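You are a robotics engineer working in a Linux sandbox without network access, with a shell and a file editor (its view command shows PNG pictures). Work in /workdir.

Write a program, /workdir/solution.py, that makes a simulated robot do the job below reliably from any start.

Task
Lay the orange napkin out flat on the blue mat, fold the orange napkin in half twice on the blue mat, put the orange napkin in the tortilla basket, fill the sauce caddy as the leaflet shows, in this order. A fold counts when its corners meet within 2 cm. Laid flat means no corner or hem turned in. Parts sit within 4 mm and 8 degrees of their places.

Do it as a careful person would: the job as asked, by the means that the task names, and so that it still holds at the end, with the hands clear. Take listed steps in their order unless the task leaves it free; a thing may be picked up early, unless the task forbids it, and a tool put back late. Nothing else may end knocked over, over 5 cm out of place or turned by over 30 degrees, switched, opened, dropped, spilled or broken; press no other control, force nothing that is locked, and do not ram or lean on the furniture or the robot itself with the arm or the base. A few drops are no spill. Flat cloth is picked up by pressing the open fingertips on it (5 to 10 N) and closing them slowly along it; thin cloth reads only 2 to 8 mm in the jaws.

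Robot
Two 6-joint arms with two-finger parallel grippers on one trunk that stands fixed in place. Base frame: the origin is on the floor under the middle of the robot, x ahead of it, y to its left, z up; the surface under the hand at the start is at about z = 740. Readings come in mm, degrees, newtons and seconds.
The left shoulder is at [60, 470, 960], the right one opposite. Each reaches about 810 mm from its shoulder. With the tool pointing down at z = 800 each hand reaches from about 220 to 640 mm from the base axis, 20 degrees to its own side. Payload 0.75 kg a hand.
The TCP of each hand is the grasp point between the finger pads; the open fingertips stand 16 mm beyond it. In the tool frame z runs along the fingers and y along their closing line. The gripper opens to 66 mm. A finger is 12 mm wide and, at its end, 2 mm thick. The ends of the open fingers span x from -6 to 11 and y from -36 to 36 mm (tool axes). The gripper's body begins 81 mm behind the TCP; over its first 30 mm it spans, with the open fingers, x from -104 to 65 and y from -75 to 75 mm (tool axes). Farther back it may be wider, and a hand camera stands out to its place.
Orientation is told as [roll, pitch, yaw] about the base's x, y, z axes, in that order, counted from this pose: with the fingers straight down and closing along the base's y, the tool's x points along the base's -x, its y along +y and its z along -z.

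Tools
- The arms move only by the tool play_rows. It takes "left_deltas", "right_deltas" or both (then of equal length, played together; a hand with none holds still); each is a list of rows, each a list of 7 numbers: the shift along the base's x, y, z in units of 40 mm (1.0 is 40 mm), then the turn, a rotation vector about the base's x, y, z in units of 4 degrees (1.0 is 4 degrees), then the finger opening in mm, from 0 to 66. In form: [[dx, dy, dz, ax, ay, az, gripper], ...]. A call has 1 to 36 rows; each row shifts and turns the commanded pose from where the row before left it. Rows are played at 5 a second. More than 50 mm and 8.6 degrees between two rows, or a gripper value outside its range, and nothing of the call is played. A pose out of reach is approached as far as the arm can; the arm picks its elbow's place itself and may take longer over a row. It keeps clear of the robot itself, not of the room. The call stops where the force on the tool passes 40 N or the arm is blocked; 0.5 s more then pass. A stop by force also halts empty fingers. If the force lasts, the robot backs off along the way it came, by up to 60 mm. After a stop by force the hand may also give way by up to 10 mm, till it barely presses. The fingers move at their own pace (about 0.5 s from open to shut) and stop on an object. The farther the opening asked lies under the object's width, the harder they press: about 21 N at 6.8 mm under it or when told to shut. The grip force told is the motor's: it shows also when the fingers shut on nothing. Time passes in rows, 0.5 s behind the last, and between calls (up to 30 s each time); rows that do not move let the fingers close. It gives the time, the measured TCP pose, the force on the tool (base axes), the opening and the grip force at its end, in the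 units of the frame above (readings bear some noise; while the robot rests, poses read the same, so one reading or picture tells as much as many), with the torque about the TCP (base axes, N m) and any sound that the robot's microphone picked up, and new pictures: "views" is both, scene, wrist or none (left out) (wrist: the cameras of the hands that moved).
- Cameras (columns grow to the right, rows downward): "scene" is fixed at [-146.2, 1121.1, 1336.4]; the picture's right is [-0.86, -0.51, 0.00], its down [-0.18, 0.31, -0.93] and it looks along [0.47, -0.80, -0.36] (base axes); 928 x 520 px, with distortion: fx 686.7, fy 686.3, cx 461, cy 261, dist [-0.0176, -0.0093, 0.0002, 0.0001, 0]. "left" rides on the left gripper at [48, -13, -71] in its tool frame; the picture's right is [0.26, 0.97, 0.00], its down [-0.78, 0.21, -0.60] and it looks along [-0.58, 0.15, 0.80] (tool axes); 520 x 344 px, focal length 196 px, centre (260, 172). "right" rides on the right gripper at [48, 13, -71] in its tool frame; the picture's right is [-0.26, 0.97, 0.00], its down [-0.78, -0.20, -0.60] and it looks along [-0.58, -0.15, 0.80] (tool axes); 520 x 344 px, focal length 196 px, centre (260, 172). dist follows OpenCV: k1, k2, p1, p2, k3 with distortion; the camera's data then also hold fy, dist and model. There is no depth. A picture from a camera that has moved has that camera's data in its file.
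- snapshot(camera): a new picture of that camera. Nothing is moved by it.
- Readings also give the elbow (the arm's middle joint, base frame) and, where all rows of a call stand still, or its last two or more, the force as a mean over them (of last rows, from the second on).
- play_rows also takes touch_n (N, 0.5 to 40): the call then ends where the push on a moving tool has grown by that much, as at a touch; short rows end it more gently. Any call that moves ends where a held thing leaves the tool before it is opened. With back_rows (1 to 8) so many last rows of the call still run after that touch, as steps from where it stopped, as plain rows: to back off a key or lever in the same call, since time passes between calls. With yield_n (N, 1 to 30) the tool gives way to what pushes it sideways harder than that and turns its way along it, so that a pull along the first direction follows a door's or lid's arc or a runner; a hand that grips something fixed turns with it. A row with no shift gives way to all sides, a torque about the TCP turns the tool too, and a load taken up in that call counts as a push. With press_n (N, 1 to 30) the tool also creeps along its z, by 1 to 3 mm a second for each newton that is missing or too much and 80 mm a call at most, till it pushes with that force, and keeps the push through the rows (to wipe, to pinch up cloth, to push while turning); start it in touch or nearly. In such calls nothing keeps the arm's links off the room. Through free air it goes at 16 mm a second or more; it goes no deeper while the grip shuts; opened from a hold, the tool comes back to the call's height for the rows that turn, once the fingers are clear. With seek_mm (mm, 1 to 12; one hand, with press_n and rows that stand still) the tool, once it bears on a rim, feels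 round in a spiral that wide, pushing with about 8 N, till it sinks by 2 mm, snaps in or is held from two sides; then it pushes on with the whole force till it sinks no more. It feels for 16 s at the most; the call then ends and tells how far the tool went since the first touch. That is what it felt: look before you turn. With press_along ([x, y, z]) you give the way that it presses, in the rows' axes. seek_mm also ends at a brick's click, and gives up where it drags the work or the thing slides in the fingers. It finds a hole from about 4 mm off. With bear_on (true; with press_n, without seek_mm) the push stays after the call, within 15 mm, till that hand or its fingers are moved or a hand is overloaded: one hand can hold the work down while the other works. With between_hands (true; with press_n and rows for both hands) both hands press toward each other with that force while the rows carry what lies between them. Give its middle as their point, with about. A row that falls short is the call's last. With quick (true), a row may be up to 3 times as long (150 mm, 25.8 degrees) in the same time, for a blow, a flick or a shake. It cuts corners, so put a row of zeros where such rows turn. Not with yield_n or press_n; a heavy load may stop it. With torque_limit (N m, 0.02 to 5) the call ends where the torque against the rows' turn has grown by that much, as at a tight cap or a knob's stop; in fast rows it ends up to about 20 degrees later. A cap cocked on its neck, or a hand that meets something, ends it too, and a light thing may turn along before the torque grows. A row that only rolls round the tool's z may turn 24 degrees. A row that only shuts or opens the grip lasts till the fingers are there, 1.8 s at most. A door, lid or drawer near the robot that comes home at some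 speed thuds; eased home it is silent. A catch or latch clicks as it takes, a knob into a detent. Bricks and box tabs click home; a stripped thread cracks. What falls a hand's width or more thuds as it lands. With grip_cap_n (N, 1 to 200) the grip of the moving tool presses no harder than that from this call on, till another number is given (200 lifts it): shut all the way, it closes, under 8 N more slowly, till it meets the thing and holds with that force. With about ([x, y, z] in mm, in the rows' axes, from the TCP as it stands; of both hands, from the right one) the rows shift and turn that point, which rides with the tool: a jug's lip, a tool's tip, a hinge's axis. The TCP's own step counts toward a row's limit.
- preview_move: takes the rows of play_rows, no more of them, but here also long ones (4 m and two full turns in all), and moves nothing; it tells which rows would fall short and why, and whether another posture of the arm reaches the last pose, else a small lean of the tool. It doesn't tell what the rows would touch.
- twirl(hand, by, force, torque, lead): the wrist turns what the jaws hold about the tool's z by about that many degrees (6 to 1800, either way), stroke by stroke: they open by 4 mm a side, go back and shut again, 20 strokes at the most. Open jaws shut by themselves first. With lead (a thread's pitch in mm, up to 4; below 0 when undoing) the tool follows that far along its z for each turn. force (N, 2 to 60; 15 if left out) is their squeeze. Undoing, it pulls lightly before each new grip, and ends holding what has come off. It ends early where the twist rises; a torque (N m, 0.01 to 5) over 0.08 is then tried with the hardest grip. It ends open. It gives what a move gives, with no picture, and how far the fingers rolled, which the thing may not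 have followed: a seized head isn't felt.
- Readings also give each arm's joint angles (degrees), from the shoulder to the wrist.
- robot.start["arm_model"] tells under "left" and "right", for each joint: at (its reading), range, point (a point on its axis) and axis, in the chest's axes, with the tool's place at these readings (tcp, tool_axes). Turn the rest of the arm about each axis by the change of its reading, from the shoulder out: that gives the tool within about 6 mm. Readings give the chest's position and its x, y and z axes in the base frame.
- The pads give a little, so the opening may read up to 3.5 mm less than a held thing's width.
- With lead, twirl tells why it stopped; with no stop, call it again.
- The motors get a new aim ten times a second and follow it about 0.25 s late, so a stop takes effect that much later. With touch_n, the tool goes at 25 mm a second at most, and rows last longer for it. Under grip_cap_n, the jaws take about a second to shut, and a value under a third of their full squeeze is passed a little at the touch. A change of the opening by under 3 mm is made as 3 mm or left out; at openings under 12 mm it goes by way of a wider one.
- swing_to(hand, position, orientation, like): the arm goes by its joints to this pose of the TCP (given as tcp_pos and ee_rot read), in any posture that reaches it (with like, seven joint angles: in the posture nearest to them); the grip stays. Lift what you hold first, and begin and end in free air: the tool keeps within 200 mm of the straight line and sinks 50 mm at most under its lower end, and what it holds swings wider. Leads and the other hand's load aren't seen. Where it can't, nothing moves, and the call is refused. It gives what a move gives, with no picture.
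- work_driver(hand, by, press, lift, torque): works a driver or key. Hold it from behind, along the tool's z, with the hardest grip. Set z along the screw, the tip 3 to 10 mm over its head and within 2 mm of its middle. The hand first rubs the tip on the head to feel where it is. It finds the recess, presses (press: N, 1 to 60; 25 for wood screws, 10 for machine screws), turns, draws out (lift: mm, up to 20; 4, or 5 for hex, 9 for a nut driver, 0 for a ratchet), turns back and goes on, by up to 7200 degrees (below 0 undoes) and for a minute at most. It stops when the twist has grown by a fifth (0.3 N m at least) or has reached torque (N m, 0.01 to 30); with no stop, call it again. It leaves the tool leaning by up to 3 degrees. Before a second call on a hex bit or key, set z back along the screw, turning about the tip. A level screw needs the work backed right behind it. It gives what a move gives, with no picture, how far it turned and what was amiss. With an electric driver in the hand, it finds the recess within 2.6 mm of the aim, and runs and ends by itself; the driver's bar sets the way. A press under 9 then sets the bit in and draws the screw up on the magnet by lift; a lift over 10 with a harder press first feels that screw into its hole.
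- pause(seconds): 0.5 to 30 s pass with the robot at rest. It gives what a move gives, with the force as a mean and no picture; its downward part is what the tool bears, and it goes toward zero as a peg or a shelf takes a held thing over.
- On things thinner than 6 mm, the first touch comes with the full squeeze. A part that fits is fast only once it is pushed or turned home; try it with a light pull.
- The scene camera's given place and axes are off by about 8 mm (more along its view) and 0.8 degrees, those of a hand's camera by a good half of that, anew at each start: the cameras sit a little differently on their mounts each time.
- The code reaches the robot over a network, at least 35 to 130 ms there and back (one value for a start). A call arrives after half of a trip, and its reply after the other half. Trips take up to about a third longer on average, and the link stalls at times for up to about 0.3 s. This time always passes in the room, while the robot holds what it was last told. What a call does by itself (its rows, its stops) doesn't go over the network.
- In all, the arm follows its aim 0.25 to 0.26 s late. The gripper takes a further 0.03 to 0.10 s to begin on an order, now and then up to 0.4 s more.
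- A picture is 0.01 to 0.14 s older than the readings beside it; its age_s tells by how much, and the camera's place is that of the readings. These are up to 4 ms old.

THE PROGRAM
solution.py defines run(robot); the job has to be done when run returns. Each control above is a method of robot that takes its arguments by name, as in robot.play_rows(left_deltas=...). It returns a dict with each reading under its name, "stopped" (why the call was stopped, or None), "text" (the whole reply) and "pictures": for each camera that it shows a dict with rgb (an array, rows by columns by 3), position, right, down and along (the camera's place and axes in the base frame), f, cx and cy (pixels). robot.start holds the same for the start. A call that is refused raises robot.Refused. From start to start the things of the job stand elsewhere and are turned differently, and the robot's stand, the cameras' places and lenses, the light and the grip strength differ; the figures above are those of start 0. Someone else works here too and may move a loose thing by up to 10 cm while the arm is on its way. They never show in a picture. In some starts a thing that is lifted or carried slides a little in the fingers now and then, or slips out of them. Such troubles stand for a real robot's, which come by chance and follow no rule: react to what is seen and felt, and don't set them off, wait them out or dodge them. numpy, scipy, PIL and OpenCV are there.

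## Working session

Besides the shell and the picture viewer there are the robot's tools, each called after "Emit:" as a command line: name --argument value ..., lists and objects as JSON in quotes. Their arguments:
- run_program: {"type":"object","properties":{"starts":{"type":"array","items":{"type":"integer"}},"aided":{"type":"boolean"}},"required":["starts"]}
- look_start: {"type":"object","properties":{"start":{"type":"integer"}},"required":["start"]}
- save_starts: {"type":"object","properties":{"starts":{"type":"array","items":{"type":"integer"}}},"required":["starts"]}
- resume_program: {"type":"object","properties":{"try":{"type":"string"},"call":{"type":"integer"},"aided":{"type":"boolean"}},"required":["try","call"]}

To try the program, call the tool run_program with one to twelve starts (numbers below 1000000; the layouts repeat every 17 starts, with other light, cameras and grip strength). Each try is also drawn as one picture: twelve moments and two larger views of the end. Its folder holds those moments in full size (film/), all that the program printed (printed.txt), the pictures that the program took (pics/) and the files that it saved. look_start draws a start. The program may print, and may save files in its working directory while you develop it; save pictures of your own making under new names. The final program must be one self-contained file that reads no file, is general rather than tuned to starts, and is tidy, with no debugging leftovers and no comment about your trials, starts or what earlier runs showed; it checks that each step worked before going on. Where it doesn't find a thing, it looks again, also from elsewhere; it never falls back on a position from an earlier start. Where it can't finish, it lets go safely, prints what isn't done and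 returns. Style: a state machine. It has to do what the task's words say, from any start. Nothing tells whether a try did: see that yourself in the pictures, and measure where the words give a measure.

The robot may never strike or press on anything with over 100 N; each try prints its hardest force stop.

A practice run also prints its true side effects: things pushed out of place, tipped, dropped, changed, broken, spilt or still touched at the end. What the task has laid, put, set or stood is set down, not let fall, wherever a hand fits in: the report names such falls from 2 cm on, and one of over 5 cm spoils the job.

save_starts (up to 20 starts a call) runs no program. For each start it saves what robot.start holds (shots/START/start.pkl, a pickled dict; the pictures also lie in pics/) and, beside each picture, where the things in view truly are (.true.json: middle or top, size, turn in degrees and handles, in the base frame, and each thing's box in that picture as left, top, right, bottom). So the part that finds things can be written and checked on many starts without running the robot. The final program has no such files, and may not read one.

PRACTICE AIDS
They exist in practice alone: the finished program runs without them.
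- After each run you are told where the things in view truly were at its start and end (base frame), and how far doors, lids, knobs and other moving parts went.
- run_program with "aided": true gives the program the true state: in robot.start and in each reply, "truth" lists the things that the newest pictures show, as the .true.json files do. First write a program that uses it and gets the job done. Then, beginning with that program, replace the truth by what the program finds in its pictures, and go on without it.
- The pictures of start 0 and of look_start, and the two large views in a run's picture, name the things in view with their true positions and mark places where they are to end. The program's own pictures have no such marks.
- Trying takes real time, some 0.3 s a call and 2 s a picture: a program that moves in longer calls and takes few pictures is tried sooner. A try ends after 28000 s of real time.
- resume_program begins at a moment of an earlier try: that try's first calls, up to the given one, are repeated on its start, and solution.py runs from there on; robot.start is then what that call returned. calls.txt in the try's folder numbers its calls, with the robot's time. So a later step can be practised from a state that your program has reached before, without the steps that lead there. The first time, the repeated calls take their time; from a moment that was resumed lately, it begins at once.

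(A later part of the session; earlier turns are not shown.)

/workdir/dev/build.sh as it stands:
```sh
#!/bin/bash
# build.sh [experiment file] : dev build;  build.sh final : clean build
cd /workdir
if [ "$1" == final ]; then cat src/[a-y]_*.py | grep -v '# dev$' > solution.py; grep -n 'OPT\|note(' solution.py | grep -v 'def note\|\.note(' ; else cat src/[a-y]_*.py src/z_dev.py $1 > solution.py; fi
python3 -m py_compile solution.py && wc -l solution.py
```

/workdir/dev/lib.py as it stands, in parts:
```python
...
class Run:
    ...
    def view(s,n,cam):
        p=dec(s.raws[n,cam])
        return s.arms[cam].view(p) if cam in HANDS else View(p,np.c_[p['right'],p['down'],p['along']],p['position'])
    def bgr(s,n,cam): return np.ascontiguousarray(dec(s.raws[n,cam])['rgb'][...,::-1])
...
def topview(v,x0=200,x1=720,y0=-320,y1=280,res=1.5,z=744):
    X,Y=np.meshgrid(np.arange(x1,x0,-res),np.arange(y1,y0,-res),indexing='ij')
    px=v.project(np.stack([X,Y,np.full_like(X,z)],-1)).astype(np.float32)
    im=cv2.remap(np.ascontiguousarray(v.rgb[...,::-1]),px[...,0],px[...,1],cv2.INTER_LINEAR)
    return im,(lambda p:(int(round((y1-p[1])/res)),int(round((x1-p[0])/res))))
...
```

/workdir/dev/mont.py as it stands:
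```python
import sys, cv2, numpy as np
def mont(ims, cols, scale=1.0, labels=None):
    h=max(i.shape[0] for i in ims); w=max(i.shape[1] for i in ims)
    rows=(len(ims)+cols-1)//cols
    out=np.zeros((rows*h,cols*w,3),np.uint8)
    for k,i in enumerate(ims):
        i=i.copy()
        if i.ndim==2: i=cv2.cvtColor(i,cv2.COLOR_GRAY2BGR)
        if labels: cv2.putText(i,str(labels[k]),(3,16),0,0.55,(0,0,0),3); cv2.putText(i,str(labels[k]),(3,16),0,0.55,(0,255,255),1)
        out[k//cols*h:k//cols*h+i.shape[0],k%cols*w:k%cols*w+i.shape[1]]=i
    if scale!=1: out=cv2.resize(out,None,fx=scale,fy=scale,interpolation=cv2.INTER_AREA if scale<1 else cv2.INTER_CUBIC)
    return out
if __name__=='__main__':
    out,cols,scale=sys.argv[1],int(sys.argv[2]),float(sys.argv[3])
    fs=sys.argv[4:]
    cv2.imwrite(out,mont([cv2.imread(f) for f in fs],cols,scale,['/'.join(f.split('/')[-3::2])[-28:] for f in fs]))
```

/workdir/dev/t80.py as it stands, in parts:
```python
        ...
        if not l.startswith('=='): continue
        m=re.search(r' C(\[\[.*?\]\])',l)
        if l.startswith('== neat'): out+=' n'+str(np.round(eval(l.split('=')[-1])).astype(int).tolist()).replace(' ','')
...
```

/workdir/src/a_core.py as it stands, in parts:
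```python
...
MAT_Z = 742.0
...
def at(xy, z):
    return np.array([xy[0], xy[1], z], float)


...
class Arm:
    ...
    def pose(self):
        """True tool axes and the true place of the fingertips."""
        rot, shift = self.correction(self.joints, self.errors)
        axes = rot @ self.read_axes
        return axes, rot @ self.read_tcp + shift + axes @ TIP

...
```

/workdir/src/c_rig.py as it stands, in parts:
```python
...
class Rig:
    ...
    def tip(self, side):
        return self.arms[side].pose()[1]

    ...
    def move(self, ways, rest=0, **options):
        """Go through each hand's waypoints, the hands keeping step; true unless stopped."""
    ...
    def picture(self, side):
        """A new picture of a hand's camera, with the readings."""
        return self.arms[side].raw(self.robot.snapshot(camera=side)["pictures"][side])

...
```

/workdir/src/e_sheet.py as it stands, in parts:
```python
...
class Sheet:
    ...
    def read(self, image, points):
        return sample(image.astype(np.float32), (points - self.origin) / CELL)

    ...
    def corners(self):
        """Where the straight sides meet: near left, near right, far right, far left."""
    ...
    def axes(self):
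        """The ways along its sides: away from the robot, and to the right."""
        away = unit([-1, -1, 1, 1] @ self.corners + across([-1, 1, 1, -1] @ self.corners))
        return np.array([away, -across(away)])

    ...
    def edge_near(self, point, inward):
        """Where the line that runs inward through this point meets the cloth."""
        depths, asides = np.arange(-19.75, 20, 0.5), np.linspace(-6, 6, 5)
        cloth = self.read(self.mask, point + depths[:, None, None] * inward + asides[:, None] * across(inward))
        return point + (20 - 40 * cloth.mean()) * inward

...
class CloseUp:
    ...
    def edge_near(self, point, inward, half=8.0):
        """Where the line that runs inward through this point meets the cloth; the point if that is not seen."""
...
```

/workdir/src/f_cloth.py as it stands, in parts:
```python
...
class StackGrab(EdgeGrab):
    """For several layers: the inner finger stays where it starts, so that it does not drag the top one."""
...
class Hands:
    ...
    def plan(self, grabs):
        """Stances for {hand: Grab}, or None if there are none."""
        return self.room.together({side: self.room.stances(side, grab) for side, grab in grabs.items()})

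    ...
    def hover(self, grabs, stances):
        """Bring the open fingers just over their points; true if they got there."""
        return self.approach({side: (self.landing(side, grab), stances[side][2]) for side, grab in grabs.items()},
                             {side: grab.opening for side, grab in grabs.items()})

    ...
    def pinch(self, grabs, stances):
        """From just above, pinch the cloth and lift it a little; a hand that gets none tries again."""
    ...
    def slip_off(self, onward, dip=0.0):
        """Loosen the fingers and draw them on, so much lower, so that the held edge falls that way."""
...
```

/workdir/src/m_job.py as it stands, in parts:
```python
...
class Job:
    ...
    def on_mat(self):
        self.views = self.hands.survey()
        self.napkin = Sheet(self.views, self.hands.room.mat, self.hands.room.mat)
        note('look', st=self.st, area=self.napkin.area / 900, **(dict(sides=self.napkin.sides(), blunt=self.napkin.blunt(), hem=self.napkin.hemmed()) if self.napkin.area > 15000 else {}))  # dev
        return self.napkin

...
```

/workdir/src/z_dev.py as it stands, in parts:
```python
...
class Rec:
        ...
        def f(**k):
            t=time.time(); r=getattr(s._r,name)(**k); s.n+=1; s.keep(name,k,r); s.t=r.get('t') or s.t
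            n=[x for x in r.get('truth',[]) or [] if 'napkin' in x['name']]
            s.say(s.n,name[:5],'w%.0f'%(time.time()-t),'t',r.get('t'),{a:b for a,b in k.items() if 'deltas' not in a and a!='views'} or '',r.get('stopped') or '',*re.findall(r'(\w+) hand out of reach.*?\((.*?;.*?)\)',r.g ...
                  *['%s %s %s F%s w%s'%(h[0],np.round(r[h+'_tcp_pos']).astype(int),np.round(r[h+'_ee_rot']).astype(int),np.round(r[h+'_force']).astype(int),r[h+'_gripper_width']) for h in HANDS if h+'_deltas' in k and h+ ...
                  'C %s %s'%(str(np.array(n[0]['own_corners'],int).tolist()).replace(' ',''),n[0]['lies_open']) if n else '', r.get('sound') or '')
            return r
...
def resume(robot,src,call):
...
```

```bash
cd /workdir; sed -i "s|if 'inbasket' in l: out+=f\" B{P(C):.0f}\"|if l.startswith('== inbasket'):\n            a=np.radians(BA); R=np.array([[np.cos(a),np.sin(a)],[-np.sin(a),np.cos(a)]]); q=C[order][:,:2]@R.T; q-=np.median(q,0); out+=f\" B{P(C):.0f} {q.round().astype(int).tolist()}\".replace(', ',',')|; s|        m=re.search(r' C|        if l.startswith('== basket') and 'None' not in l: BA=eval(l.split('at=')[1])[2]\n        m=re.search(r' C|" dev/t80.py; python3 dev/t80.py 058 | grep ' B' | sed 's/z.*|//'; cat src/c_rig.py; cat src/d_room.py
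```

```text
058/105  Q21 [[16,8],[-3,4],[-1,-4],[1,-4]] n[3,5] B12 [[3,1],[-5,-1],[0,-8],[0,4]] n[4,10]
058/106  Q14 [[2,6],[4,4],[-7,-4],[-2,-5]] n[2,4] B9 [[-1,2],[5,-2],[-4,-4],[1,3]] n[4,10]
058/107  Q12 [[-1,9],[0,0],[0,-2],[4,0]] n[0,6] B12 [[-1,3],[-1,-3],[1,-4],[7,6]] n[0,12]
058/108  Q8 [[-2,2],[2,-2],[-2,-4],[4,2]] n[4,4] B13 [[-4,1],[1,-1],[-1,-2],[2,10]] n[4,4]
058/109  Q18 [[1,14],[3,-3],[-2,-4],[-1,3]] n[4,5] B20 [[0,6],[7,-6],[0,-10],[-4,10]]
058/110  Q14 [[0,10],[3,1],[-4,-2],[0,-1]] n[2,5] B10 [[0,8],[4,0],[-6,0],[0,-1]] n[0,-2]
058/111  Q17 [[-7,9],[0,-3],[0,-6],[2,3]] n[6,10] B15 [[-4,0],[-4,0],[4,-6],[5,9]] n[6,10]
058/112  Q32 [[-6,22],[0,0],[0,-9],[12,0]] n[4,4] B16 [[-3,0],[-1,0],[1,-8],[9,5]] n[6,4]
058/113  Q11 [[-1,3],[3,4],[0,-6],[0,-3]] n[5,3] B12 [[-5,0],[0,0],[0,-4],[5,6]] n[6,6]
058/114  Q30 [[-27,2],[-1,-2],[1,-8],[3,3]] n[9,6] B50 [[-20,1],[4,-1],[6,-7],[-4,42]]


# ---------------------------------------------------------------- both arms

def pose(tip=None, axes=None, grip=None, pace=45.0):
    """A waypoint of the fingertips; what is left out stays. `pace` is in mm a row."""
    return tip, axes, grip, pace


def apart(first, second):
    """The least distance between two sets of balls."""
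    return (norm(first[0][:, None] - second[0]) - first[1][:, None] - second[1]).min()


def in_step(ways):
    """The hands' ways as lists of equal length."""
    ways = {side: way if isinstance(way, list) else [way] for side, way in ways.items()}
    count = max(map(len, ways.values()))
    return {side: way + [pose()] * (count - len(way)) for side, way in ways.items()}


class Leg:
    """A straight move between two readings; the wrist rolls the way that its range allows."""

    def __init__(self, arm, here, there, grip, pace):
        self.start, self.shift, self.grip = here[0], there[1] - here[1], grip
        self.roll = np.array([0, 0, arm.roll_sign * (there[2][5] - here[2][5])])
        self.swing = turn_of(there[0] @ turn(-self.roll) @ here[0].T)
        turning = max(norm(turn_of(self.axes(u + 0.01) @ self.axes(u).T)) for u in (0, 0.5, 1))
        self.rows = max(norm(self.shift) / pace, 100 * turning / 8.4, 1)

    def axes(self, share):
        return turn(self.swing * share) @ self.start @ turn(self.roll * share)

    def played(self, shares):
        return [[*self.shift * (b - a) / 40, *turn_of(self.axes(b) @ self.axes(a).T) / 4, self.grip]
                for a, b in zip(shares, shares[1:])]


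class Rig:
    """Moves the arms to true poses and takes pictures."""

    def __init__(self, robot):
        self.robot = robot
        self.arms = {side: Arm(side, robot.start) for side in HANDS}
        self.reply = robot.start
        self.stopped = None
        self.patience = 3

    def tip(self, side):
        return self.arms[side].pose()[1]

    def axes(self, side):
        return self.arms[side].pose()[0]

    def play(self, rows, **options):
        """Play rows in as many calls as they need; gives the number of a row that fell short."""
        total, press = len(next(iter(rows.values()))), options.get("press_n")
        for first in range(0, total, 36):
            parts = {side: np.array(r[first:first + 36], float) for side, r in rows.items()}
            led = {side + "_deltas": self.arms[side].leading(part, press).tolist()
                   for side, part in parts.items()}
            self.reply = self.robot.play_rows(**led, **options)
            self.stopped = self.reply["stopped"]
            for side, arm in self.arms.items():
                if side in parts:
                    arm.follow(self.reply, parts[side], press)
                else:
                    arm.note(self.reply)
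            short = re.search(r"out of reach.*?row (\d+)", self.reply["text"])
            if self.stopped or short:
                return first + int(short.group(1)) if short and not self.stopped else None
        return None

    def move(self, ways, rest=0, **options):
        """Go through each hand's waypoints, the hands keeping step; true unless stopped."""
        ways = in_step(ways)
        count = len(next(iter(ways.values())))
        legs = {side: self.legs(self.arms[side], way) for side, way in ways.items()}
        rows, ends = {side: [] for side in ways}, []
        for number in range(count):
            steps = int(np.ceil(max(legs[side][number].rows for side in ways)))
            shares = np.linspace(0, 1, steps + 1)
            if number == count - 1 and max(norm(legs[s][number].shift) for s in ways) > 13 * steps:
                shares = np.insert(shares, -1, 1 - 0.32 / steps)
            for side in ways:
                rows[side] += legs[side][number].played(shares)
            ends.append(len(rows[side]))
        for side in ways:
            rows[side] += [[0] * 6 + [rows[side][-1][6]]] * rest
        short = self.play(rows, **options)
        # A row that falls short ends its call: go on from there, but not for ever.
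        if short and short < ends[-1] and self.patience > 0:
            self.patience -= 1
            done = np.searchsorted(ends, short, side="right")
            self.move({side: way[done:] for side, way in ways.items()}, rest, **options)
            self.patience += 1
        return not self.stopped

    @staticmethod
    def legs(arm, way):
        (axes, tip), grip = arm.pose(), arm.grip
        here, legs = (arm.read_axes, arm.read_tcp, arm.joints), []
        for new_tip, new_axes, new_grip, pace in way:
            grip = grip if new_grip is None else new_grip
            there = here
            if new_tip is not None or new_axes is not None:
                tip = tip if new_tip is None else np.asarray(new_tip, float)
                axes = axes if new_axes is None else new_axes
                there = arm.reading_for(arm.leaned(tip, axes), tip, here[2])
            legs.append(Leg(arm, here, there, grip, pace))
            here = there
        return legs

    def settle(self, goals, within=2.0, tries=2):
        """Take up what the soft joints left of a move; goals are (tip, axes) for each hand."""
        for _ in range(tries):
            off = {s: pose(*goal, pace=6) for s, goal in goals.items()
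                   if norm(goal[0] - self.tip(s)) > within}
            if not off:
                break
            self.move(off)

    def picture(self, side):
        """A new picture of a hand's camera, with the readings."""
        return self.arms[side].raw(self.robot.snapshot(camera=side)["pictures"][side])

    def view(self, side):
        return self.arms[side].view(self.picture(side))

    def closest(self, *turns):
        """How close the arms come to each other over these moves."""
        poses, least = {side: arm.pose() for side, arm in self.arms.items()}, np.inf
        for ways in map(in_step, turns):
            for stops in zip(*ways.values()):
                goals = dict(poses)
                for side, (tip, axes, _, _) in zip(ways, stops):
                    tip = poses[side][1] if tip is None else np.asarray(tip)
                    goals[side] = self.arms[side].leaned(tip, poses[side][0] if axes is None else axes), tip
                for share in np.linspace(0.2, 1, 5):
                    least = min(least, apart(*(self.arms[side].balls(
                        turn(share * turn_of(goals[side][0] @ axes.T)) @ axes,
                        tip + share * (goals[side][1] - tip)) for side, (axes, tip) in poses.items())))
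                poses = goals
        return least

    def travel(self, ways, **options):
        """Move through free air: both hands at once, or in turn if they would come too close."""
        plans = [[ways]]
        if len(ways) == 2:
            plans += [[{side: ways[side]} for side in order] for order in (HANDS, HANDS[::-1])]
        turns = max(plans, key=lambda plan: min(self.closest(*plan) + 8 * (len(plan) == 1), 40))
        return all([self.move(ways, **options) for ways in turns])

    def look(self, ways):
        """Move, come to rest and give the views of the hands that moved."""
        self.travel(ways, rest=2)
        return [self.view(side) for side in ways]


# Left-hand poses (x, y, z, heading, tilt) for the calibration; the right hand mirrors them.
SURVEY = {
    "left": [(330, 150, 960, -45, -10), (400, 140, 890, -92, 0), (400, 110, 880, -52, 28),
             (290, 150, 830, -48, 10), (300, 110, 1030, -5, -15), (520, 200, 960, -100, 5)],
    "right": [(330, -200, 960, 45, -10), (400, -200, 900, 92, 0), (400, -170, 900, 52, 28),
              (300, -170, 900, 40, 5), (300, -150, 1030, 5, -15), (540, -420, 980, 110, 15)]}


def survey(rig, lift=0.0):
    """Photograph the mat from several postures and calibrate the arms; gives the mat's place."""
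    raws = {side: [] for side in HANDS}
    for stops in zip(*(SURVEY[side] for side in HANDS)):
        rig.move({side: pose([x, y, z + lift], tool(heading, tilt), OPEN)
                  for side, (x, y, z, heading, tilt) in zip(HANDS, stops)}, rest=2)
        for side in HANDS:
            raws[side].append(rig.picture(side))
    for arm in rig.arms.values():
        arm.errors = np.zeros(15)
    mat, miss = calibrate(rig.arms, raws)
    return mat if miss < 1.0 else None


# ---------------------------------------------------------------- keeping clear

LEAFLET_WIDTH, LEAFLET_TOP, LEAFLET_SLOPE = 440.0, 1010.0, 0.33
TRUNK = np.array([85.0, 960.0])    # its front and its top


class Room:
    """What stands round the mat, and hand poses that keep clear of it."""

    def __init__(self, arms, mat):
        self.arms, self.mat = arms, mat
        self.leaflet = mat[:2] + [MAT_HALF[0] + 5, -LEAFLET_WIDTH / 2], along(90)
        self.leaflet_seen = False
        self.posts = {}    # for each thing, rows of x, y, radius and top that cover it

    def to_leaflet(self, points, height):
        """About how far these points are from the leaflet; below 0 behind it."""
        end, direction = self.leaflet
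        beside, before = np.moveaxis((points - end) @ np.c_[direction, across(direction)], -1, 0)
        return functools.reduce(np.maximum, [0.95 * (before + LEAFLET_SLOPE * (height - TABLE_Z)),
                                             height - LEAFLET_TOP, -beside - 20, beside - LEAFLET_WIDTH])

    def posts_but(self, name):
        return np.vstack([rows for other, rows in self.posts.items() if other != name] + [np.zeros((1, 4))])

    def gap(self, balls, but=None):
        """The least distance from these balls to the things on the table, the leaflet and the trunk."""
        (centres, radii), posts = balls, self.posts_but(but)
        beside = np.maximum(norm(centres[:, None, :2] - posts[:, :2]) - posts[:, 2], 0)
        above = np.maximum(centres[:, 2:] - posts[:, 3], 0)
        trunk = (centres[:, [0, 2]] - TRUNK).max(1)
        return (np.min([self.to_leaflet(centres[:, :2], centres[:, 2]), np.hypot(beside, above).min(1), trunk], 0)
                - radii).min()

    def blank_out(self, views, names):
        """Mark the leaflet and the named things as not seen in these views."""
        (end, direction), circle = self.leaflet, along(np.arange(0, 360, 30)).T
        lean = at(-LEAFLET_SLOPE * across(direction), 1) * (LEAFLET_TOP - TABLE_Z)
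        solids = [[at(end + (first + width) * direction + 8 * across(direction), TABLE_Z) + rise * lean
                   for width in (0, 40) for rise in (0, 1)] for first in np.arange(-35, LEAFLET_WIDTH, 40)]
        solids += [[at(post[:2] + (post[2] + 5) * way, z) for way in circle for z in (TABLE_Z, post[3] + 5)]
                   for name in names for post in np.array(self.posts.get(name, []))]
        for view, solid in itertools.product(views, solids):
            if ((solid - view.position) @ view.axes[:, 2]).min() > 30:
                cv2.fillConvexPoly(view.free, cv2.convexHull(np.int32(view.project(solid))), 0)

    def highest(self, start, end, but=None):
        """The top of the tallest thing near the line between two places."""
        posts = self.posts_but(but)
        near = norm(np.linspace(start, end, 30)[:, None] - posts[:, :2]).min(0) < posts[:, 2] + 70
        return posts[near, 3].max(initial=TABLE_Z)

    def grip_cost(self, side, point, heading, tilt, opening, name):
        """How awkward it is to have the fingers so on both sides of that point of a thing."""
        arm, axes = self.arms[side], tool(heading, tilt)
        tip, twist = point + 12 * axes[:, 2], wrap(heading - arm.outward(point))
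        if max(arm.overreach(axes, tip), arm.overreach(axes, tip + 45 * UP)) > -4 or abs(twist) > 153:
            return np.inf
        balls = arm.balls(axes, tip, opening)
        gap, (wrist, *_, elbow) = self.gap(balls, but=name), balls[0][-8:]
        bend = np.degrees(np.arccos(unit(wrist - elbow) @ axes[:, 2]))
        cost = (max(20 - gap, 0) / 5) ** 2 + (twist / 80) ** 2
        cost += (max(210 - norm((wrist - arm.shoulder)[:2]), 0) / 15) ** 2
        return cost + (max(35 - bend, 0) / 10) ** 2 + (max(bend - 105, 0) / 5) ** 2 if gap > -3 else np.inf

    def astride(self, side, point, tilt, opening, name):
        """The best (cost, heading) for tilted fingers on both sides of an upright thing."""
        return min((self.grip_cost(side, point, heading, tilt, opening, name), heading)
                   for heading in self.arms[side].outward(point) + np.arange(-152, 153, 8.0))

    def stances(self, side, grab):
        """Poses for a Grab, best first: (cost, heading, axes, balls)."""
        arm, tip, heading, found = self.arms[side], at(grab.point, MAT_Z), grab.heading, []
        outward, cant = arm.outward(tip), turn(grab.roll)
        for own in heading + 180 * np.round((outward - heading) / 180) + np.arange(-100, 101, 10.0):
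            for tilt in np.arange(-24, 43, 6.0) if abs(own - outward) <= 100 else ():
                axes = cant @ tool(own, tilt)
                if arm.overreach(axes, tip) <= 0:
                    balls = arm.balls(axes, tip, grab.opening)
                    gap = self.gap(balls)
                    if gap > 8:
                        cost = (wrap(own - heading, 180) / grab.strict) ** 2 + ((tilt - grab.tilt) / 30) ** 2
                        cost += ((own - outward) / 150) ** 2 + (max(25 - gap, 0) / 12) ** 2
                        found.append((cost, own, axes, balls))
        return sorted(found, key=lambda stance: stance[0])

    def together(self, choices):
        """The cheapest stances of one or two hands that leave room between them, or None."""
        if len(choices) == 1:
            return next(({side: found[0]} for side, found in choices.items() if found), None)
        pairs = sorted(itertools.product(choices["left"][:60], choices["right"][:60]),
                       key=lambda pair: pair[0][0] + pair[1][0])
        return next((dict(zip(HANDS, pair)) for pair in pairs[:1500]
                     if apart(pair[0][3], pair[1][3]) > 25), None)

    def carrying(self, tips, headings):
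        """Tool axes for shut hands at these points, near the given headings and well clear."""
        best = -np.inf, None
        for share, lean in itertools.product((1, 0.6, 0.3, 0), (0, 12, 24, 36, -12)):
            axes, balls = {}, []
            for side, tip in tips.items():
                arm = self.arms[side]
                outward = arm.outward(tip)
                heading = outward + share * np.clip(wrap(headings[side] - outward), -115, 115)
                axes[side] = arm.leaned(tip, tool(heading), lean)
                balls.append(arm.balls(axes[side], tip, 30))
            gap = min([self.gap(b) for b in balls] + [apart(*balls) - 15] * (len(balls) - 1)
                      if len(balls) > 1 else [self.gap(balls[0])])
            if gap > 12:
                return axes
            best = max(best, (gap, axes), key=lambda entry: entry[0])
        return best[1]
```

```bash
cd /workdir; cat > dev/g20.py <<'E'
def run(robot):
    num=int(re.search(r'start(\d+)',os.getcwd()).group(1))
    job,state=resume(robot,f'058_start{num}',{112:189,105:337,109:353}[num]); hands,rig=job.hands,job.rig; job.st='comb'
    def say(t): rig.picture('left'); print(t,REC.state())
    for k in range(2):
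        folded=job.on_mat(); print('look',REC.state()); inward=folded.axes[1]
        spine = folded.edge_near(folded.corners[[0, 3]].mean(0), inward)
        grabs = {"left": StackGrab(spine, inward, 18.5, rig.arms["left"])}
        stances = hands.plan(grabs); hands.hover(grabs, stances); hands.pinch(grabs, stances); say('taken')
        p=rig.tip('left')[:2]
        for d in (20,40,60):
            rig.move({'left':pose(at(p-d*inward,MAT_Z+20),pace=14)}); say(d)
        hands.slip_off(-inward)
    job.on_mat(); print('look',REC.state())
E
dev/build.sh dev/g20.py
```

```text
2779 solution.py
```

Emit:
resume_program --try "058_start112" --call 189 --aided true

```text
start 112: the program crashed; ended at 338 s after 10 calls; force stops 0; side effects: table napkin is still touched; picture: runs/059_start112/film.png
truly, at the start (base frame, mm): orange napkin middle [626.0, 282.0, 756.0], its own corners [[609.0, 392.0, 742.0], [561.0, 264.0, 742.0], [653.0, 257.0, 768.0], [707.0, 330.0, 741.0]], 31% lying open; blue mat top [435.0, -25.0, 742.0], turned -90.0 degrees; tortilla basket top [374.0, 339.0, 745.0], turned -101.0 degrees; sauce caddy middle [555.0, -408.0, 770.0], turned 6.0 degrees; red sauce bottle middle [336.0, -434.0, 801.0], turned -9.0 degrees; green sauce bottle middle [418.0, -577.0, 801.0], turned -168.0 degrees; yellow sauce bottle middle [394.0, -421.0, 801.0], turned 99.0 degrees; salt shaker middle [277.0, -450.0, 774.0], turned 87.0 degrees; pepper shaker middle [315.0, -328.0, 774.0], turned -46.0 degrees; chili shaker middle [484.0, -298.0, 774.0], turned 98.0 degrees; tortilla basket middle [374.0, 339.0, 757.0], turned -101.0 degrees; sauce caddy leaflet middle [794.0, -191.0, 873.0], turned -88.0 degrees
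truly, at the end (base frame, mm): orange napkin middle [407.0, -56.0, 754.0], its own corners [[326.0, -54.0, 748.0], [330.0, -80.0, 747.0], [316.0, -84.0, 744.0], [321.0, -76.0, 749.0]], 20% lying open; blue mat top [435.0, -25.0, 742.0], turned -90.0 degrees; tortilla basket top [374.0, 339.0, 745.0], turned -101.0 degrees; sauce caddy middle [555.0, -408.0, 770.0], turned 6.0 degrees; green sauce bottle middle [418.0, -577.0, 801.0], turned -168.0 degrees; yellow sauce bottle middle [394.0, -421.0, 801.0], turned 99.0 degrees; salt shaker middle [277.0, -450.0, 774.0], turned 87.0 degrees; pepper shaker middle [315.0, -328.0, 774.0], turned -46.0 degrees; chili shaker middle [484.0, -298.0, 774.0], turned 98.0 degrees; tortilla basket middle [374.0, 339.0, 757.0], turned -101.0 degrees; sauce caddy leaflet middle [794.0, -191.0, 873.0], turned -88.0 degrees
look C[[329,-50,750],[332,-79,748],[317,-80,745],[322,-72,750]] P[9,12,15,23,29,32] D33 o0.26
Traceback (most recent call last):
  File "solution.py", line 2774, in run
    stances = hands.plan(grabs); hands.hover(grabs, stances); hands.pinch(grabs, stances); say('taken')
                                                              ~~~~~~~~~~~^^^^^^^^^^^^^^^^
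  File "solution.py", line 1210, in pinch
    pinched(rig, grabs, empty, attempt, w0, t0)  # dev
    ~~~~~~~^^^^^^^^^^^^^^^^^^^^^^^^^^^^^^^^^^^^
  File "solution.py", line 2765, in pinched
    par=[float(x) for x in (getattr(g,'depth',0),norm(g.roll),0,0,np.degrees(np.arcsin(-R[2,0])).round())],_st=JOB.st,_first=OPT['first'][s],_pose=t0[s],_point=g.point,_inward=g.inward,_ok=rig.arms[s].width>0.4)
                                                                                                               ^^^
NameError: name 'JOB' is not defined. Did you mean: 'Job'?
```

```bash
cd /workdir; python3 dev/tops.py 058 109#273,353,368,392,405,419,451,464 res=0.85 half=170 cols=4; cat dev/hp.py
```

```text
"hand pictures: hp.py PREFIX 54#191l 54#196l ... [crop=x0,y0,x1,y1] [z=scale] [cols=3]"
exec(open('/workdir/dev/lib.py').read())
o=dict(crop=(130,60,430,300),z=1.3,cols=3); o.update({a.split('=')[0]:eval(a.split('=')[1]) for a in sys.argv[2:] if '=' in a}); R={}; I=[]
for a in sys.argv[2:]:
    if '=' in a: continue
    s,ns=a.split('#'); r=R.get(s) or Run(f'{sys.argv[1]}_start{s}'); R[s]=r
    for n in ns.split(','):
        cam={'l':'left','r':'right','s':'scene'}[n[-1]]; im=r.bgr(int(n[:-1]),cam)
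        if cam=='right': im=im[:,::-1]
        x0,y0,x1,y1=o['crop']; im=im[y0:y1,x0:x1]
        if cam=='right': im=im[:,::-1]
        im=cv2.resize(im,None,fx=o['z'],fy=o['z'],interpolation=cv2.INTER_CUBIC); cv2.putText(im,f'{s}#{n}',(2,12),0,0.45,(0,0,0),3); cv2.putText(im,f'{s}#{n}',(2,12),0,0.45,(255,255,255),1); I.append(im)
k=o['cols']; I+=[I[0]*0]*(-len(I)%k); cv2.imwrite('/workdir/tmp/a.png',np.vstack([np.hstack(I[i:i+k]) for i in range(0,len(I),k)]))
```

View /workdir/tmp/a.png

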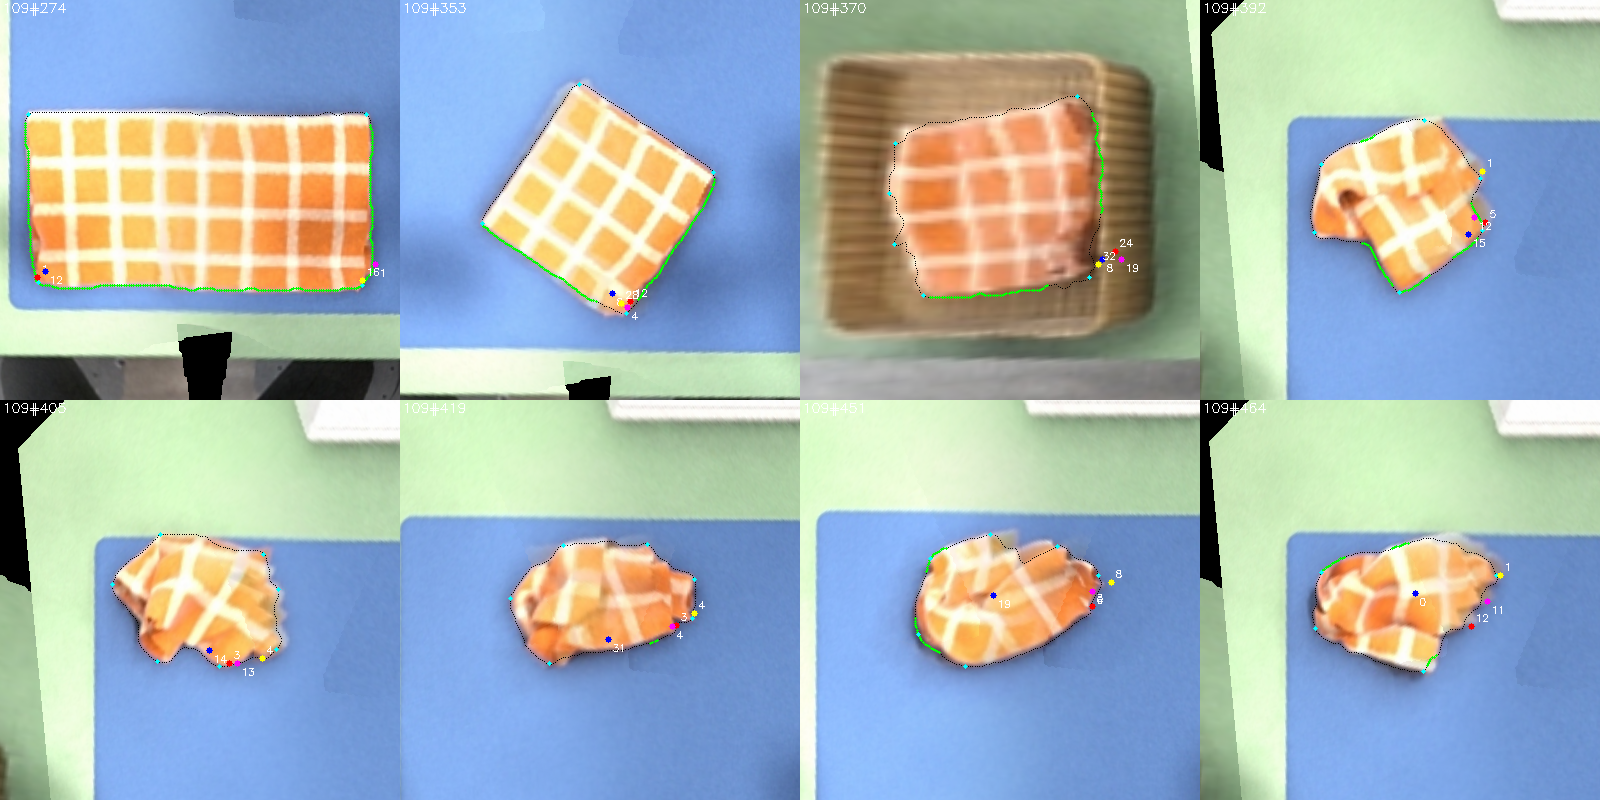

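```bash
cd /workdir; sed -i "s/job.st='comb'/job.st='comb'; globals()['JOB']=job/" dev/g20.py; dev/build.sh dev/g20.py; grep -n -A28 'to=put_away' runs/058_start109/dev.txt | cut -c1-230
```

```text
2779 solution.py
528:== state to=put_away n=353 t=559.0 
529-354 play_ w3 t 562.6   l [ 306  345 1000] [ -4  -7 -26] F[ 3 -1  0] w65.8 r [ 346 -326 1026] [-2 -7 63] F[4 2 1] w66.0 C [[332,-79,754],[339,-64,750],[331,-72,770],[327,-77,746]] 0.26 
530-355 snaps w1 t None {'camera': 'left'}  C [[332,-79,754],[339,-64,750],[331,-72,770],[327,-77,746]] 0.26 
531-== basket at=[386.0,310.0,0.0] 
532-356 play_ w4 t 566.6   l [451  -6 775] [ -9 -12 -33] F[-2  2  2] w58.8 r [ 348 -328 1026] [-2 -7 63] F[-2 -1 -2] w66.0 C [[332,-79,754],[339,-64,750],[331,-72,770],[327,-77,746]] 0.26 
533-357 play_ w2 t 567.6   l [458  -2 766] [ -9 -12 -32] F[0 0 9] w58.8 C [[332,-79,754],[339,-64,750],[331,-72,770],[327,-77,746]] 0.26 
534-358 play_ w46 t 576.3 {'press_n': 7.0, 'press_along': [0, 0, -1]}  l [441 -30 764] [ -9 -13 -31] F[-2  9  8] w3.8 C [[328,-82,750],[336,-67,746],[324,-78,766],[324,-80,743]] 0.22 
535-359 play_ w7 t 577.5 {'press_n': 6.0, 'press_along': [0, 0, -1]}  l [441 -30 764] [ -9 -13 -31] F[-2  9  8] w3.8 C [[328,-82,750],[336,-67,746],[324,-78,766],[324,-80,743]] 0.22 
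536-360 play_ w7 t 578.6 {'press_n': 3, 'press_along': [0, 0, -1]}  l [441 -30 764] [ -9 -13 -31] F[-3  8  5] w3.8 C [[328,-82,750],[336,-67,746],[324,-78,766],[324,-80,743]] 0.22 
537-361 snaps w1 t None {'camera': 'left'}  C [[328,-82,750],[336,-67,746],[324,-78,766],[324,-80,743]] 0.22 
538-== tuck  
539-362 play_ w7 t 580.0   l [439 -31 779] [ -8 -13 -31] F[ 2 -1 -4] w3.0 C [[328,-82,750],[336,-67,746],[324,-78,766],[323,-80,743]] 0.21 
540-== pinch s=l k=S n=0 op=59 roll=5 F=7.0 w=(3.8,3.8,3.0) rl=5.0 par=[18.5,4.999999999991617,0.0,0.0,13.0] 
541-363 snaps w1 t None {'camera': 'left'}  C [[328,-82,750],[336,-67,746],[324,-78,766],[323,-80,743]] 0.21 
542-== taken  
543-364 play_ w38 t 586.0   l [397 352 777] [-3  0  9] F[1 0 2] w3.0 C [[345,234,766],[338,245,750],[334,249,774],[338,228,761]] 0.22 
544-   !! gap arms 564 room 3
545-365 play_ w10 t 588.8   l [397 377 825] [-3  0  9] F[ 1  0 -3] w40.0 C [[345,233,766],[338,244,750],[334,248,774],[338,228,761]] 0.25 
546-== state to=check_basket n=365 t=588.8 
547-366 play_ w2 t 591.4   l [ 392  302 1000] [ -5   9 -28] F[-5  2 -2] w66.0 r [ 346 -326 1026] [-2 -7 64] F[3 0 1] w66.0 C [[345,233,766],[338,244,750],[334,248,774],[338,228,761]] 0.25 
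548-367 snaps w1 t None {'camera': 'left'}  C [[345,233,766],[338,244,750],[334,248,774],[338,228,761]] 0.25 
549-== basket at=[390.0,310.0,0.0] 
550-== inbasket area=32.0 sides=[156.0,188.6,166.2,165.0] off=114.5 C[[345,233,766],[338,244,750],[334,248,774],[338,228,761]] P[6,9,13,16,19,20] D25 o0.25
551-== state to=spread n=367 t=591.4 
552-368 play_ w3 t 594.9   l [ 396  102 1053] [  -1   -9 -102] F[-4  4 -2] w66.0 r [ 399 -189 1051] [-2 -6 98] F[-4 -3 -2] w66.0 C [[345,233,766],[338,244,750],[334,248,774],[338,228,761]] 0.25 
553-369 snaps w1 t None {'camera': 'left'}  C [[345,233,766],[338,244,750],[334,248,774],[338,228,761]] 0.25 
554-370 snaps w1 t None {'camera': 'right'}  C [[345,233,766],[338,244,750],[334,248,774],[338,228,761]] 0.25 
555-== look st=spread area=0.0 C[[345,233,766],[338,244,750],[334,248,774],[338,228,761]] P[6,9,13,16,19,20] D25 o0.25
556-371 play_ w3 t 598.7   l [ 492  343 1000] [ -4 -14 -16] F[ 5 -1  0] w66.0 r [ 350 -326 1027] [-2 -7 63] F[4 2 1] w66.0 C [[345,233,766],[338,244,750],[334,248,774],[338,228,761]] 0.25 
```

Emit:
resume_program --try "058_start112" --call 189 --aided true

```text
start 112: the program ran to its end; ended at 367 s after 37 calls; force stops 0; side effects: none; picture: runs/060_start112/film.png
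truly, at the start (base frame, mm): orange napkin middle [626.0, 282.0, 756.0], its own corners [[609.0, 392.0, 742.0], [561.0, 264.0, 742.0], [653.0, 257.0, 768.0], [707.0, 330.0, 741.0]], 31% lying open; blue mat top [435.0, -25.0, 742.0], turned -90.0 degrees; tortilla basket top [374.0, 339.0, 745.0], turned -101.0 degrees; sauce caddy middle [555.0, -408.0, 770.0], turned 6.0 degrees; red sauce bottle middle [336.0, -434.0, 801.0], turned -9.0 degrees; green sauce bottle middle [418.0, -577.0, 801.0], turned -168.0 degrees; yellow sauce bottle middle [394.0, -421.0, 801.0], turned 99.0 degrees; salt shaker middle [277.0, -450.0, 774.0], turned 87.0 degrees; pepper shaker middle [315.0, -328.0, 774.0], turned -46.0 degrees; chili shaker middle [484.0, -298.0, 774.0], turned 98.0 degrees; tortilla basket middle [374.0, 339.0, 757.0], turned -101.0 degrees; sauce caddy leaflet middle [794.0, -191.0, 873.0], turned -88.0 degrees
truly, at the end (base frame, mm): orange napkin middle [452.0, 41.0, 750.0], its own corners [[370.0, 15.0, 750.0], [381.0, -6.0, 749.0], [368.0, -12.0, 743.0], [370.0, -2.0, 750.0]], 23% lying open; blue mat top [435.0, -25.0, 742.0], turned -90.0 degrees; tortilla basket top [374.0, 339.0, 745.0], turned -101.0 degrees; sauce caddy middle [555.0, -408.0, 770.0], turned 6.0 degrees; red sauce bottle middle [336.0, -434.0, 801.0], turned -9.0 degrees; green sauce bottle middle [418.0, -577.0, 801.0], turned -168.0 degrees; yellow sauce bottle middle [394.0, -421.0, 801.0], turned 99.0 degrees; salt shaker middle [277.0, -450.0, 774.0], turned 87.0 degrees; pepper shaker middle [315.0, -328.0, 774.0], turned -46.0 degrees; chili shaker middle [484.0, -298.0, 774.0], turned 98.0 degrees; tortilla basket middle [374.0, 339.0, 757.0], turned -101.0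 degrees
look C[[329,-50,750],[332,-79,748],[317,-80,745],[322,-72,750]] P[9,12,15,23,29,32] D33 o0.26
taken C[[327,-54,749],[331,-80,746],[317,-83,745],[322,-75,750]] P[9,10,14,22,26,31] D31 o0.2
20 C[[330,-53,750],[339,-77,751],[325,-80,748],[328,-73,752]] P[8,12,14,20,26,27] D28 o0.22
40 C[[336,-46,751],[349,-65,752],[335,-69,748],[336,-62,752]] P[7,13,15,16,23,23] D23 o0.22
60 C[[345,-34,751],[360,-49,753],[347,-54,751],[347,-49,754]] P[5,13,14,15,20,21] D21 o0.22
look C[[345,-34,751],[360,-50,753],[347,-55,750],[347,-50,753]] P[5,13,14,16,21,22] D22 o0.25
taken C[[345,-38,750],[355,-60,748],[342,-65,744],[345,-55,750]] P[10,11,14,17,24,27] D28 o0.2
20 C[[359,-17,750],[370,-38,748],[357,-43,744],[359,-33,750]] P[10,12,14,16,24,26] D27 o0.2
40 C[[361,-7,751],[373,-28,749],[360,-34,744],[362,-23,751]] P[11,12,14,16,24,27] D28 o0.2
60 C[[370,16,750],[381,-6,749],[368,-11,744],[370,-1,750]] P[10,12,14,17,25,27] D28 o0.19
look C[[370,15,750],[381,-6,749],[368,-12,743],[370,-2,750]] P[10,12,14,17,24,27] D28 o0.23
```

```bash
cd /workdir; cat > dev/t81.py <<'E'
"top views of the near hem at the strips marks: t81.py PREFIX start:index ..."
exec(open('/workdir/dev/lib.py').read())
I=[]
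for a in sys.argv[2:]:
    s,idx=a.split(':'); r=Run(f'{sys.argv[1]}_start{s}'); M=[(n,k) for n,k in r.marks if k['name']=='strips']
    for i in idx.split(','):
        n,k=M[int(i)]; c=np.mean(list(k['_hems'].values()),0); row=[]
        for side,sg in (('left',1),('right',-1)):
            m=max(x[0] for x in r.raws if x[0]<=n and x[1]==side); v=r.view(m,side)
            y0=c[1]+(0 if sg>0 else -175); im,f=topview(v,c[0]-25,c[0]+65,y0,y0+175,0.5,745)
            for j,p in enumerate(r.corners[n]): cv2.circle(im,f(p),3,[(0,0,255),(255,0,0),(0,255,255),(255,0,255)][j],-1)
            row.append(im[:180,:350])
        im=np.hstack(row); cv2.putText(im,f"{s}:{i} {np.round(k['mm']).astype(int)}",(250,12),0,0.45,(255,255,255),1); I.append(im)
I+=[I[0]*0]*(len(I)%2); cv2.imwrite('/workdir/tmp/a.png',np.vstack([np.hstack(I[i:i+2]) for i in range(0,len(I),2)]))
E
python3 dev/t81.py 058 114:2,3,7,8 112:1,3 105:1,3 113:1,3
```

```text
(no output)
```

View /workdir/tmp/a.png

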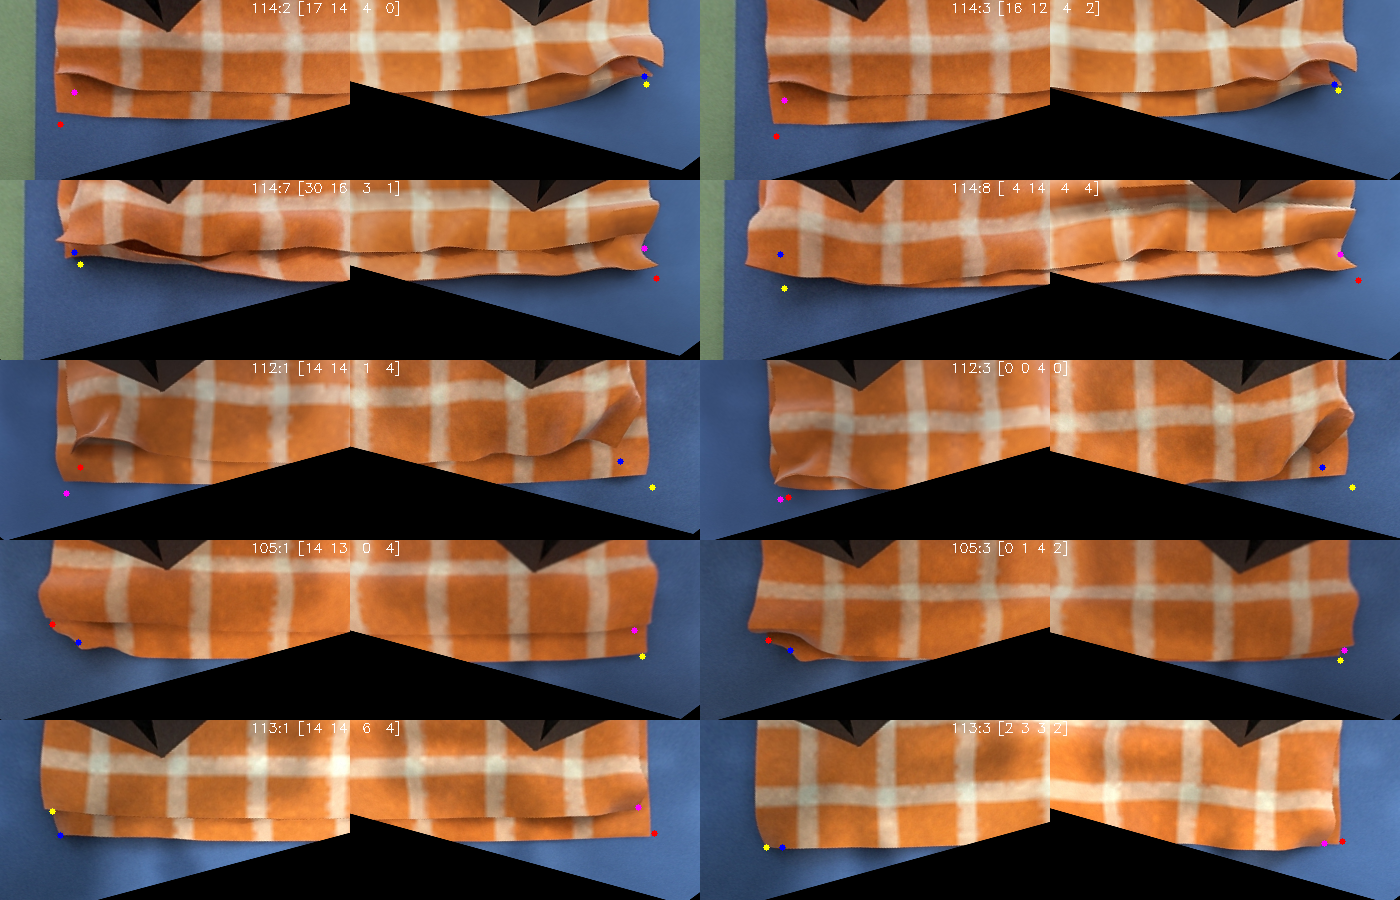

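```bash
cd /workdir; cat > dev/t82.py <<'E'
"ridge pictures: after gather, after the top is back, after taking"
exec(open('/workdir/dev/lib.py').read())
I=[]
for a in sys.argv[2:]:
    s,idx=a.split(':'); r=Run(f'{sys.argv[1]}_start{s}'); T=[(n,k) for n,k in r.marks if k['name']=='took']
    for i in idx.split(','):
        n,k=T[int(i)]; g=max(m for m in r.at('ridge') if m<n); row=[]
        for m in (g,n):
            im=r.bgr(m,'left')[120:250,190:350]; row.append(cv2.resize(im,None,fx=2.4,fy=2.4,interpolation=cv2.INTER_CUBIC))
        im=np.hstack(row); cv2.putText(im,f"{s}:{i} w{k['w']} {np.round(k['off'],1)}",(5,12),0,0.45,(255,255,255),1); I.append(im)
I+=[I[0]*0]*(len(I)%2); cv2.imwrite('/workdir/tmp/a.png',np.vstack([np.hstack(I[i:i+2]) for i in range(0,len(I),2)]))
E
python3 dev/t82.py 058 109:0,1 110:0,1 111:1,2 116:0,1; grep -h -E '^== (ridge|took|mid2)' runs/05[478]_start*/dev.txt | awk '{printf "%s ", $2 substr($3,2); if($2=="ridge") printf "%s ", substr($4,5)} ' | sed 's/ridge/\n/g' | sort -n | column -c 200
```

```text
bash: column: command not found
```

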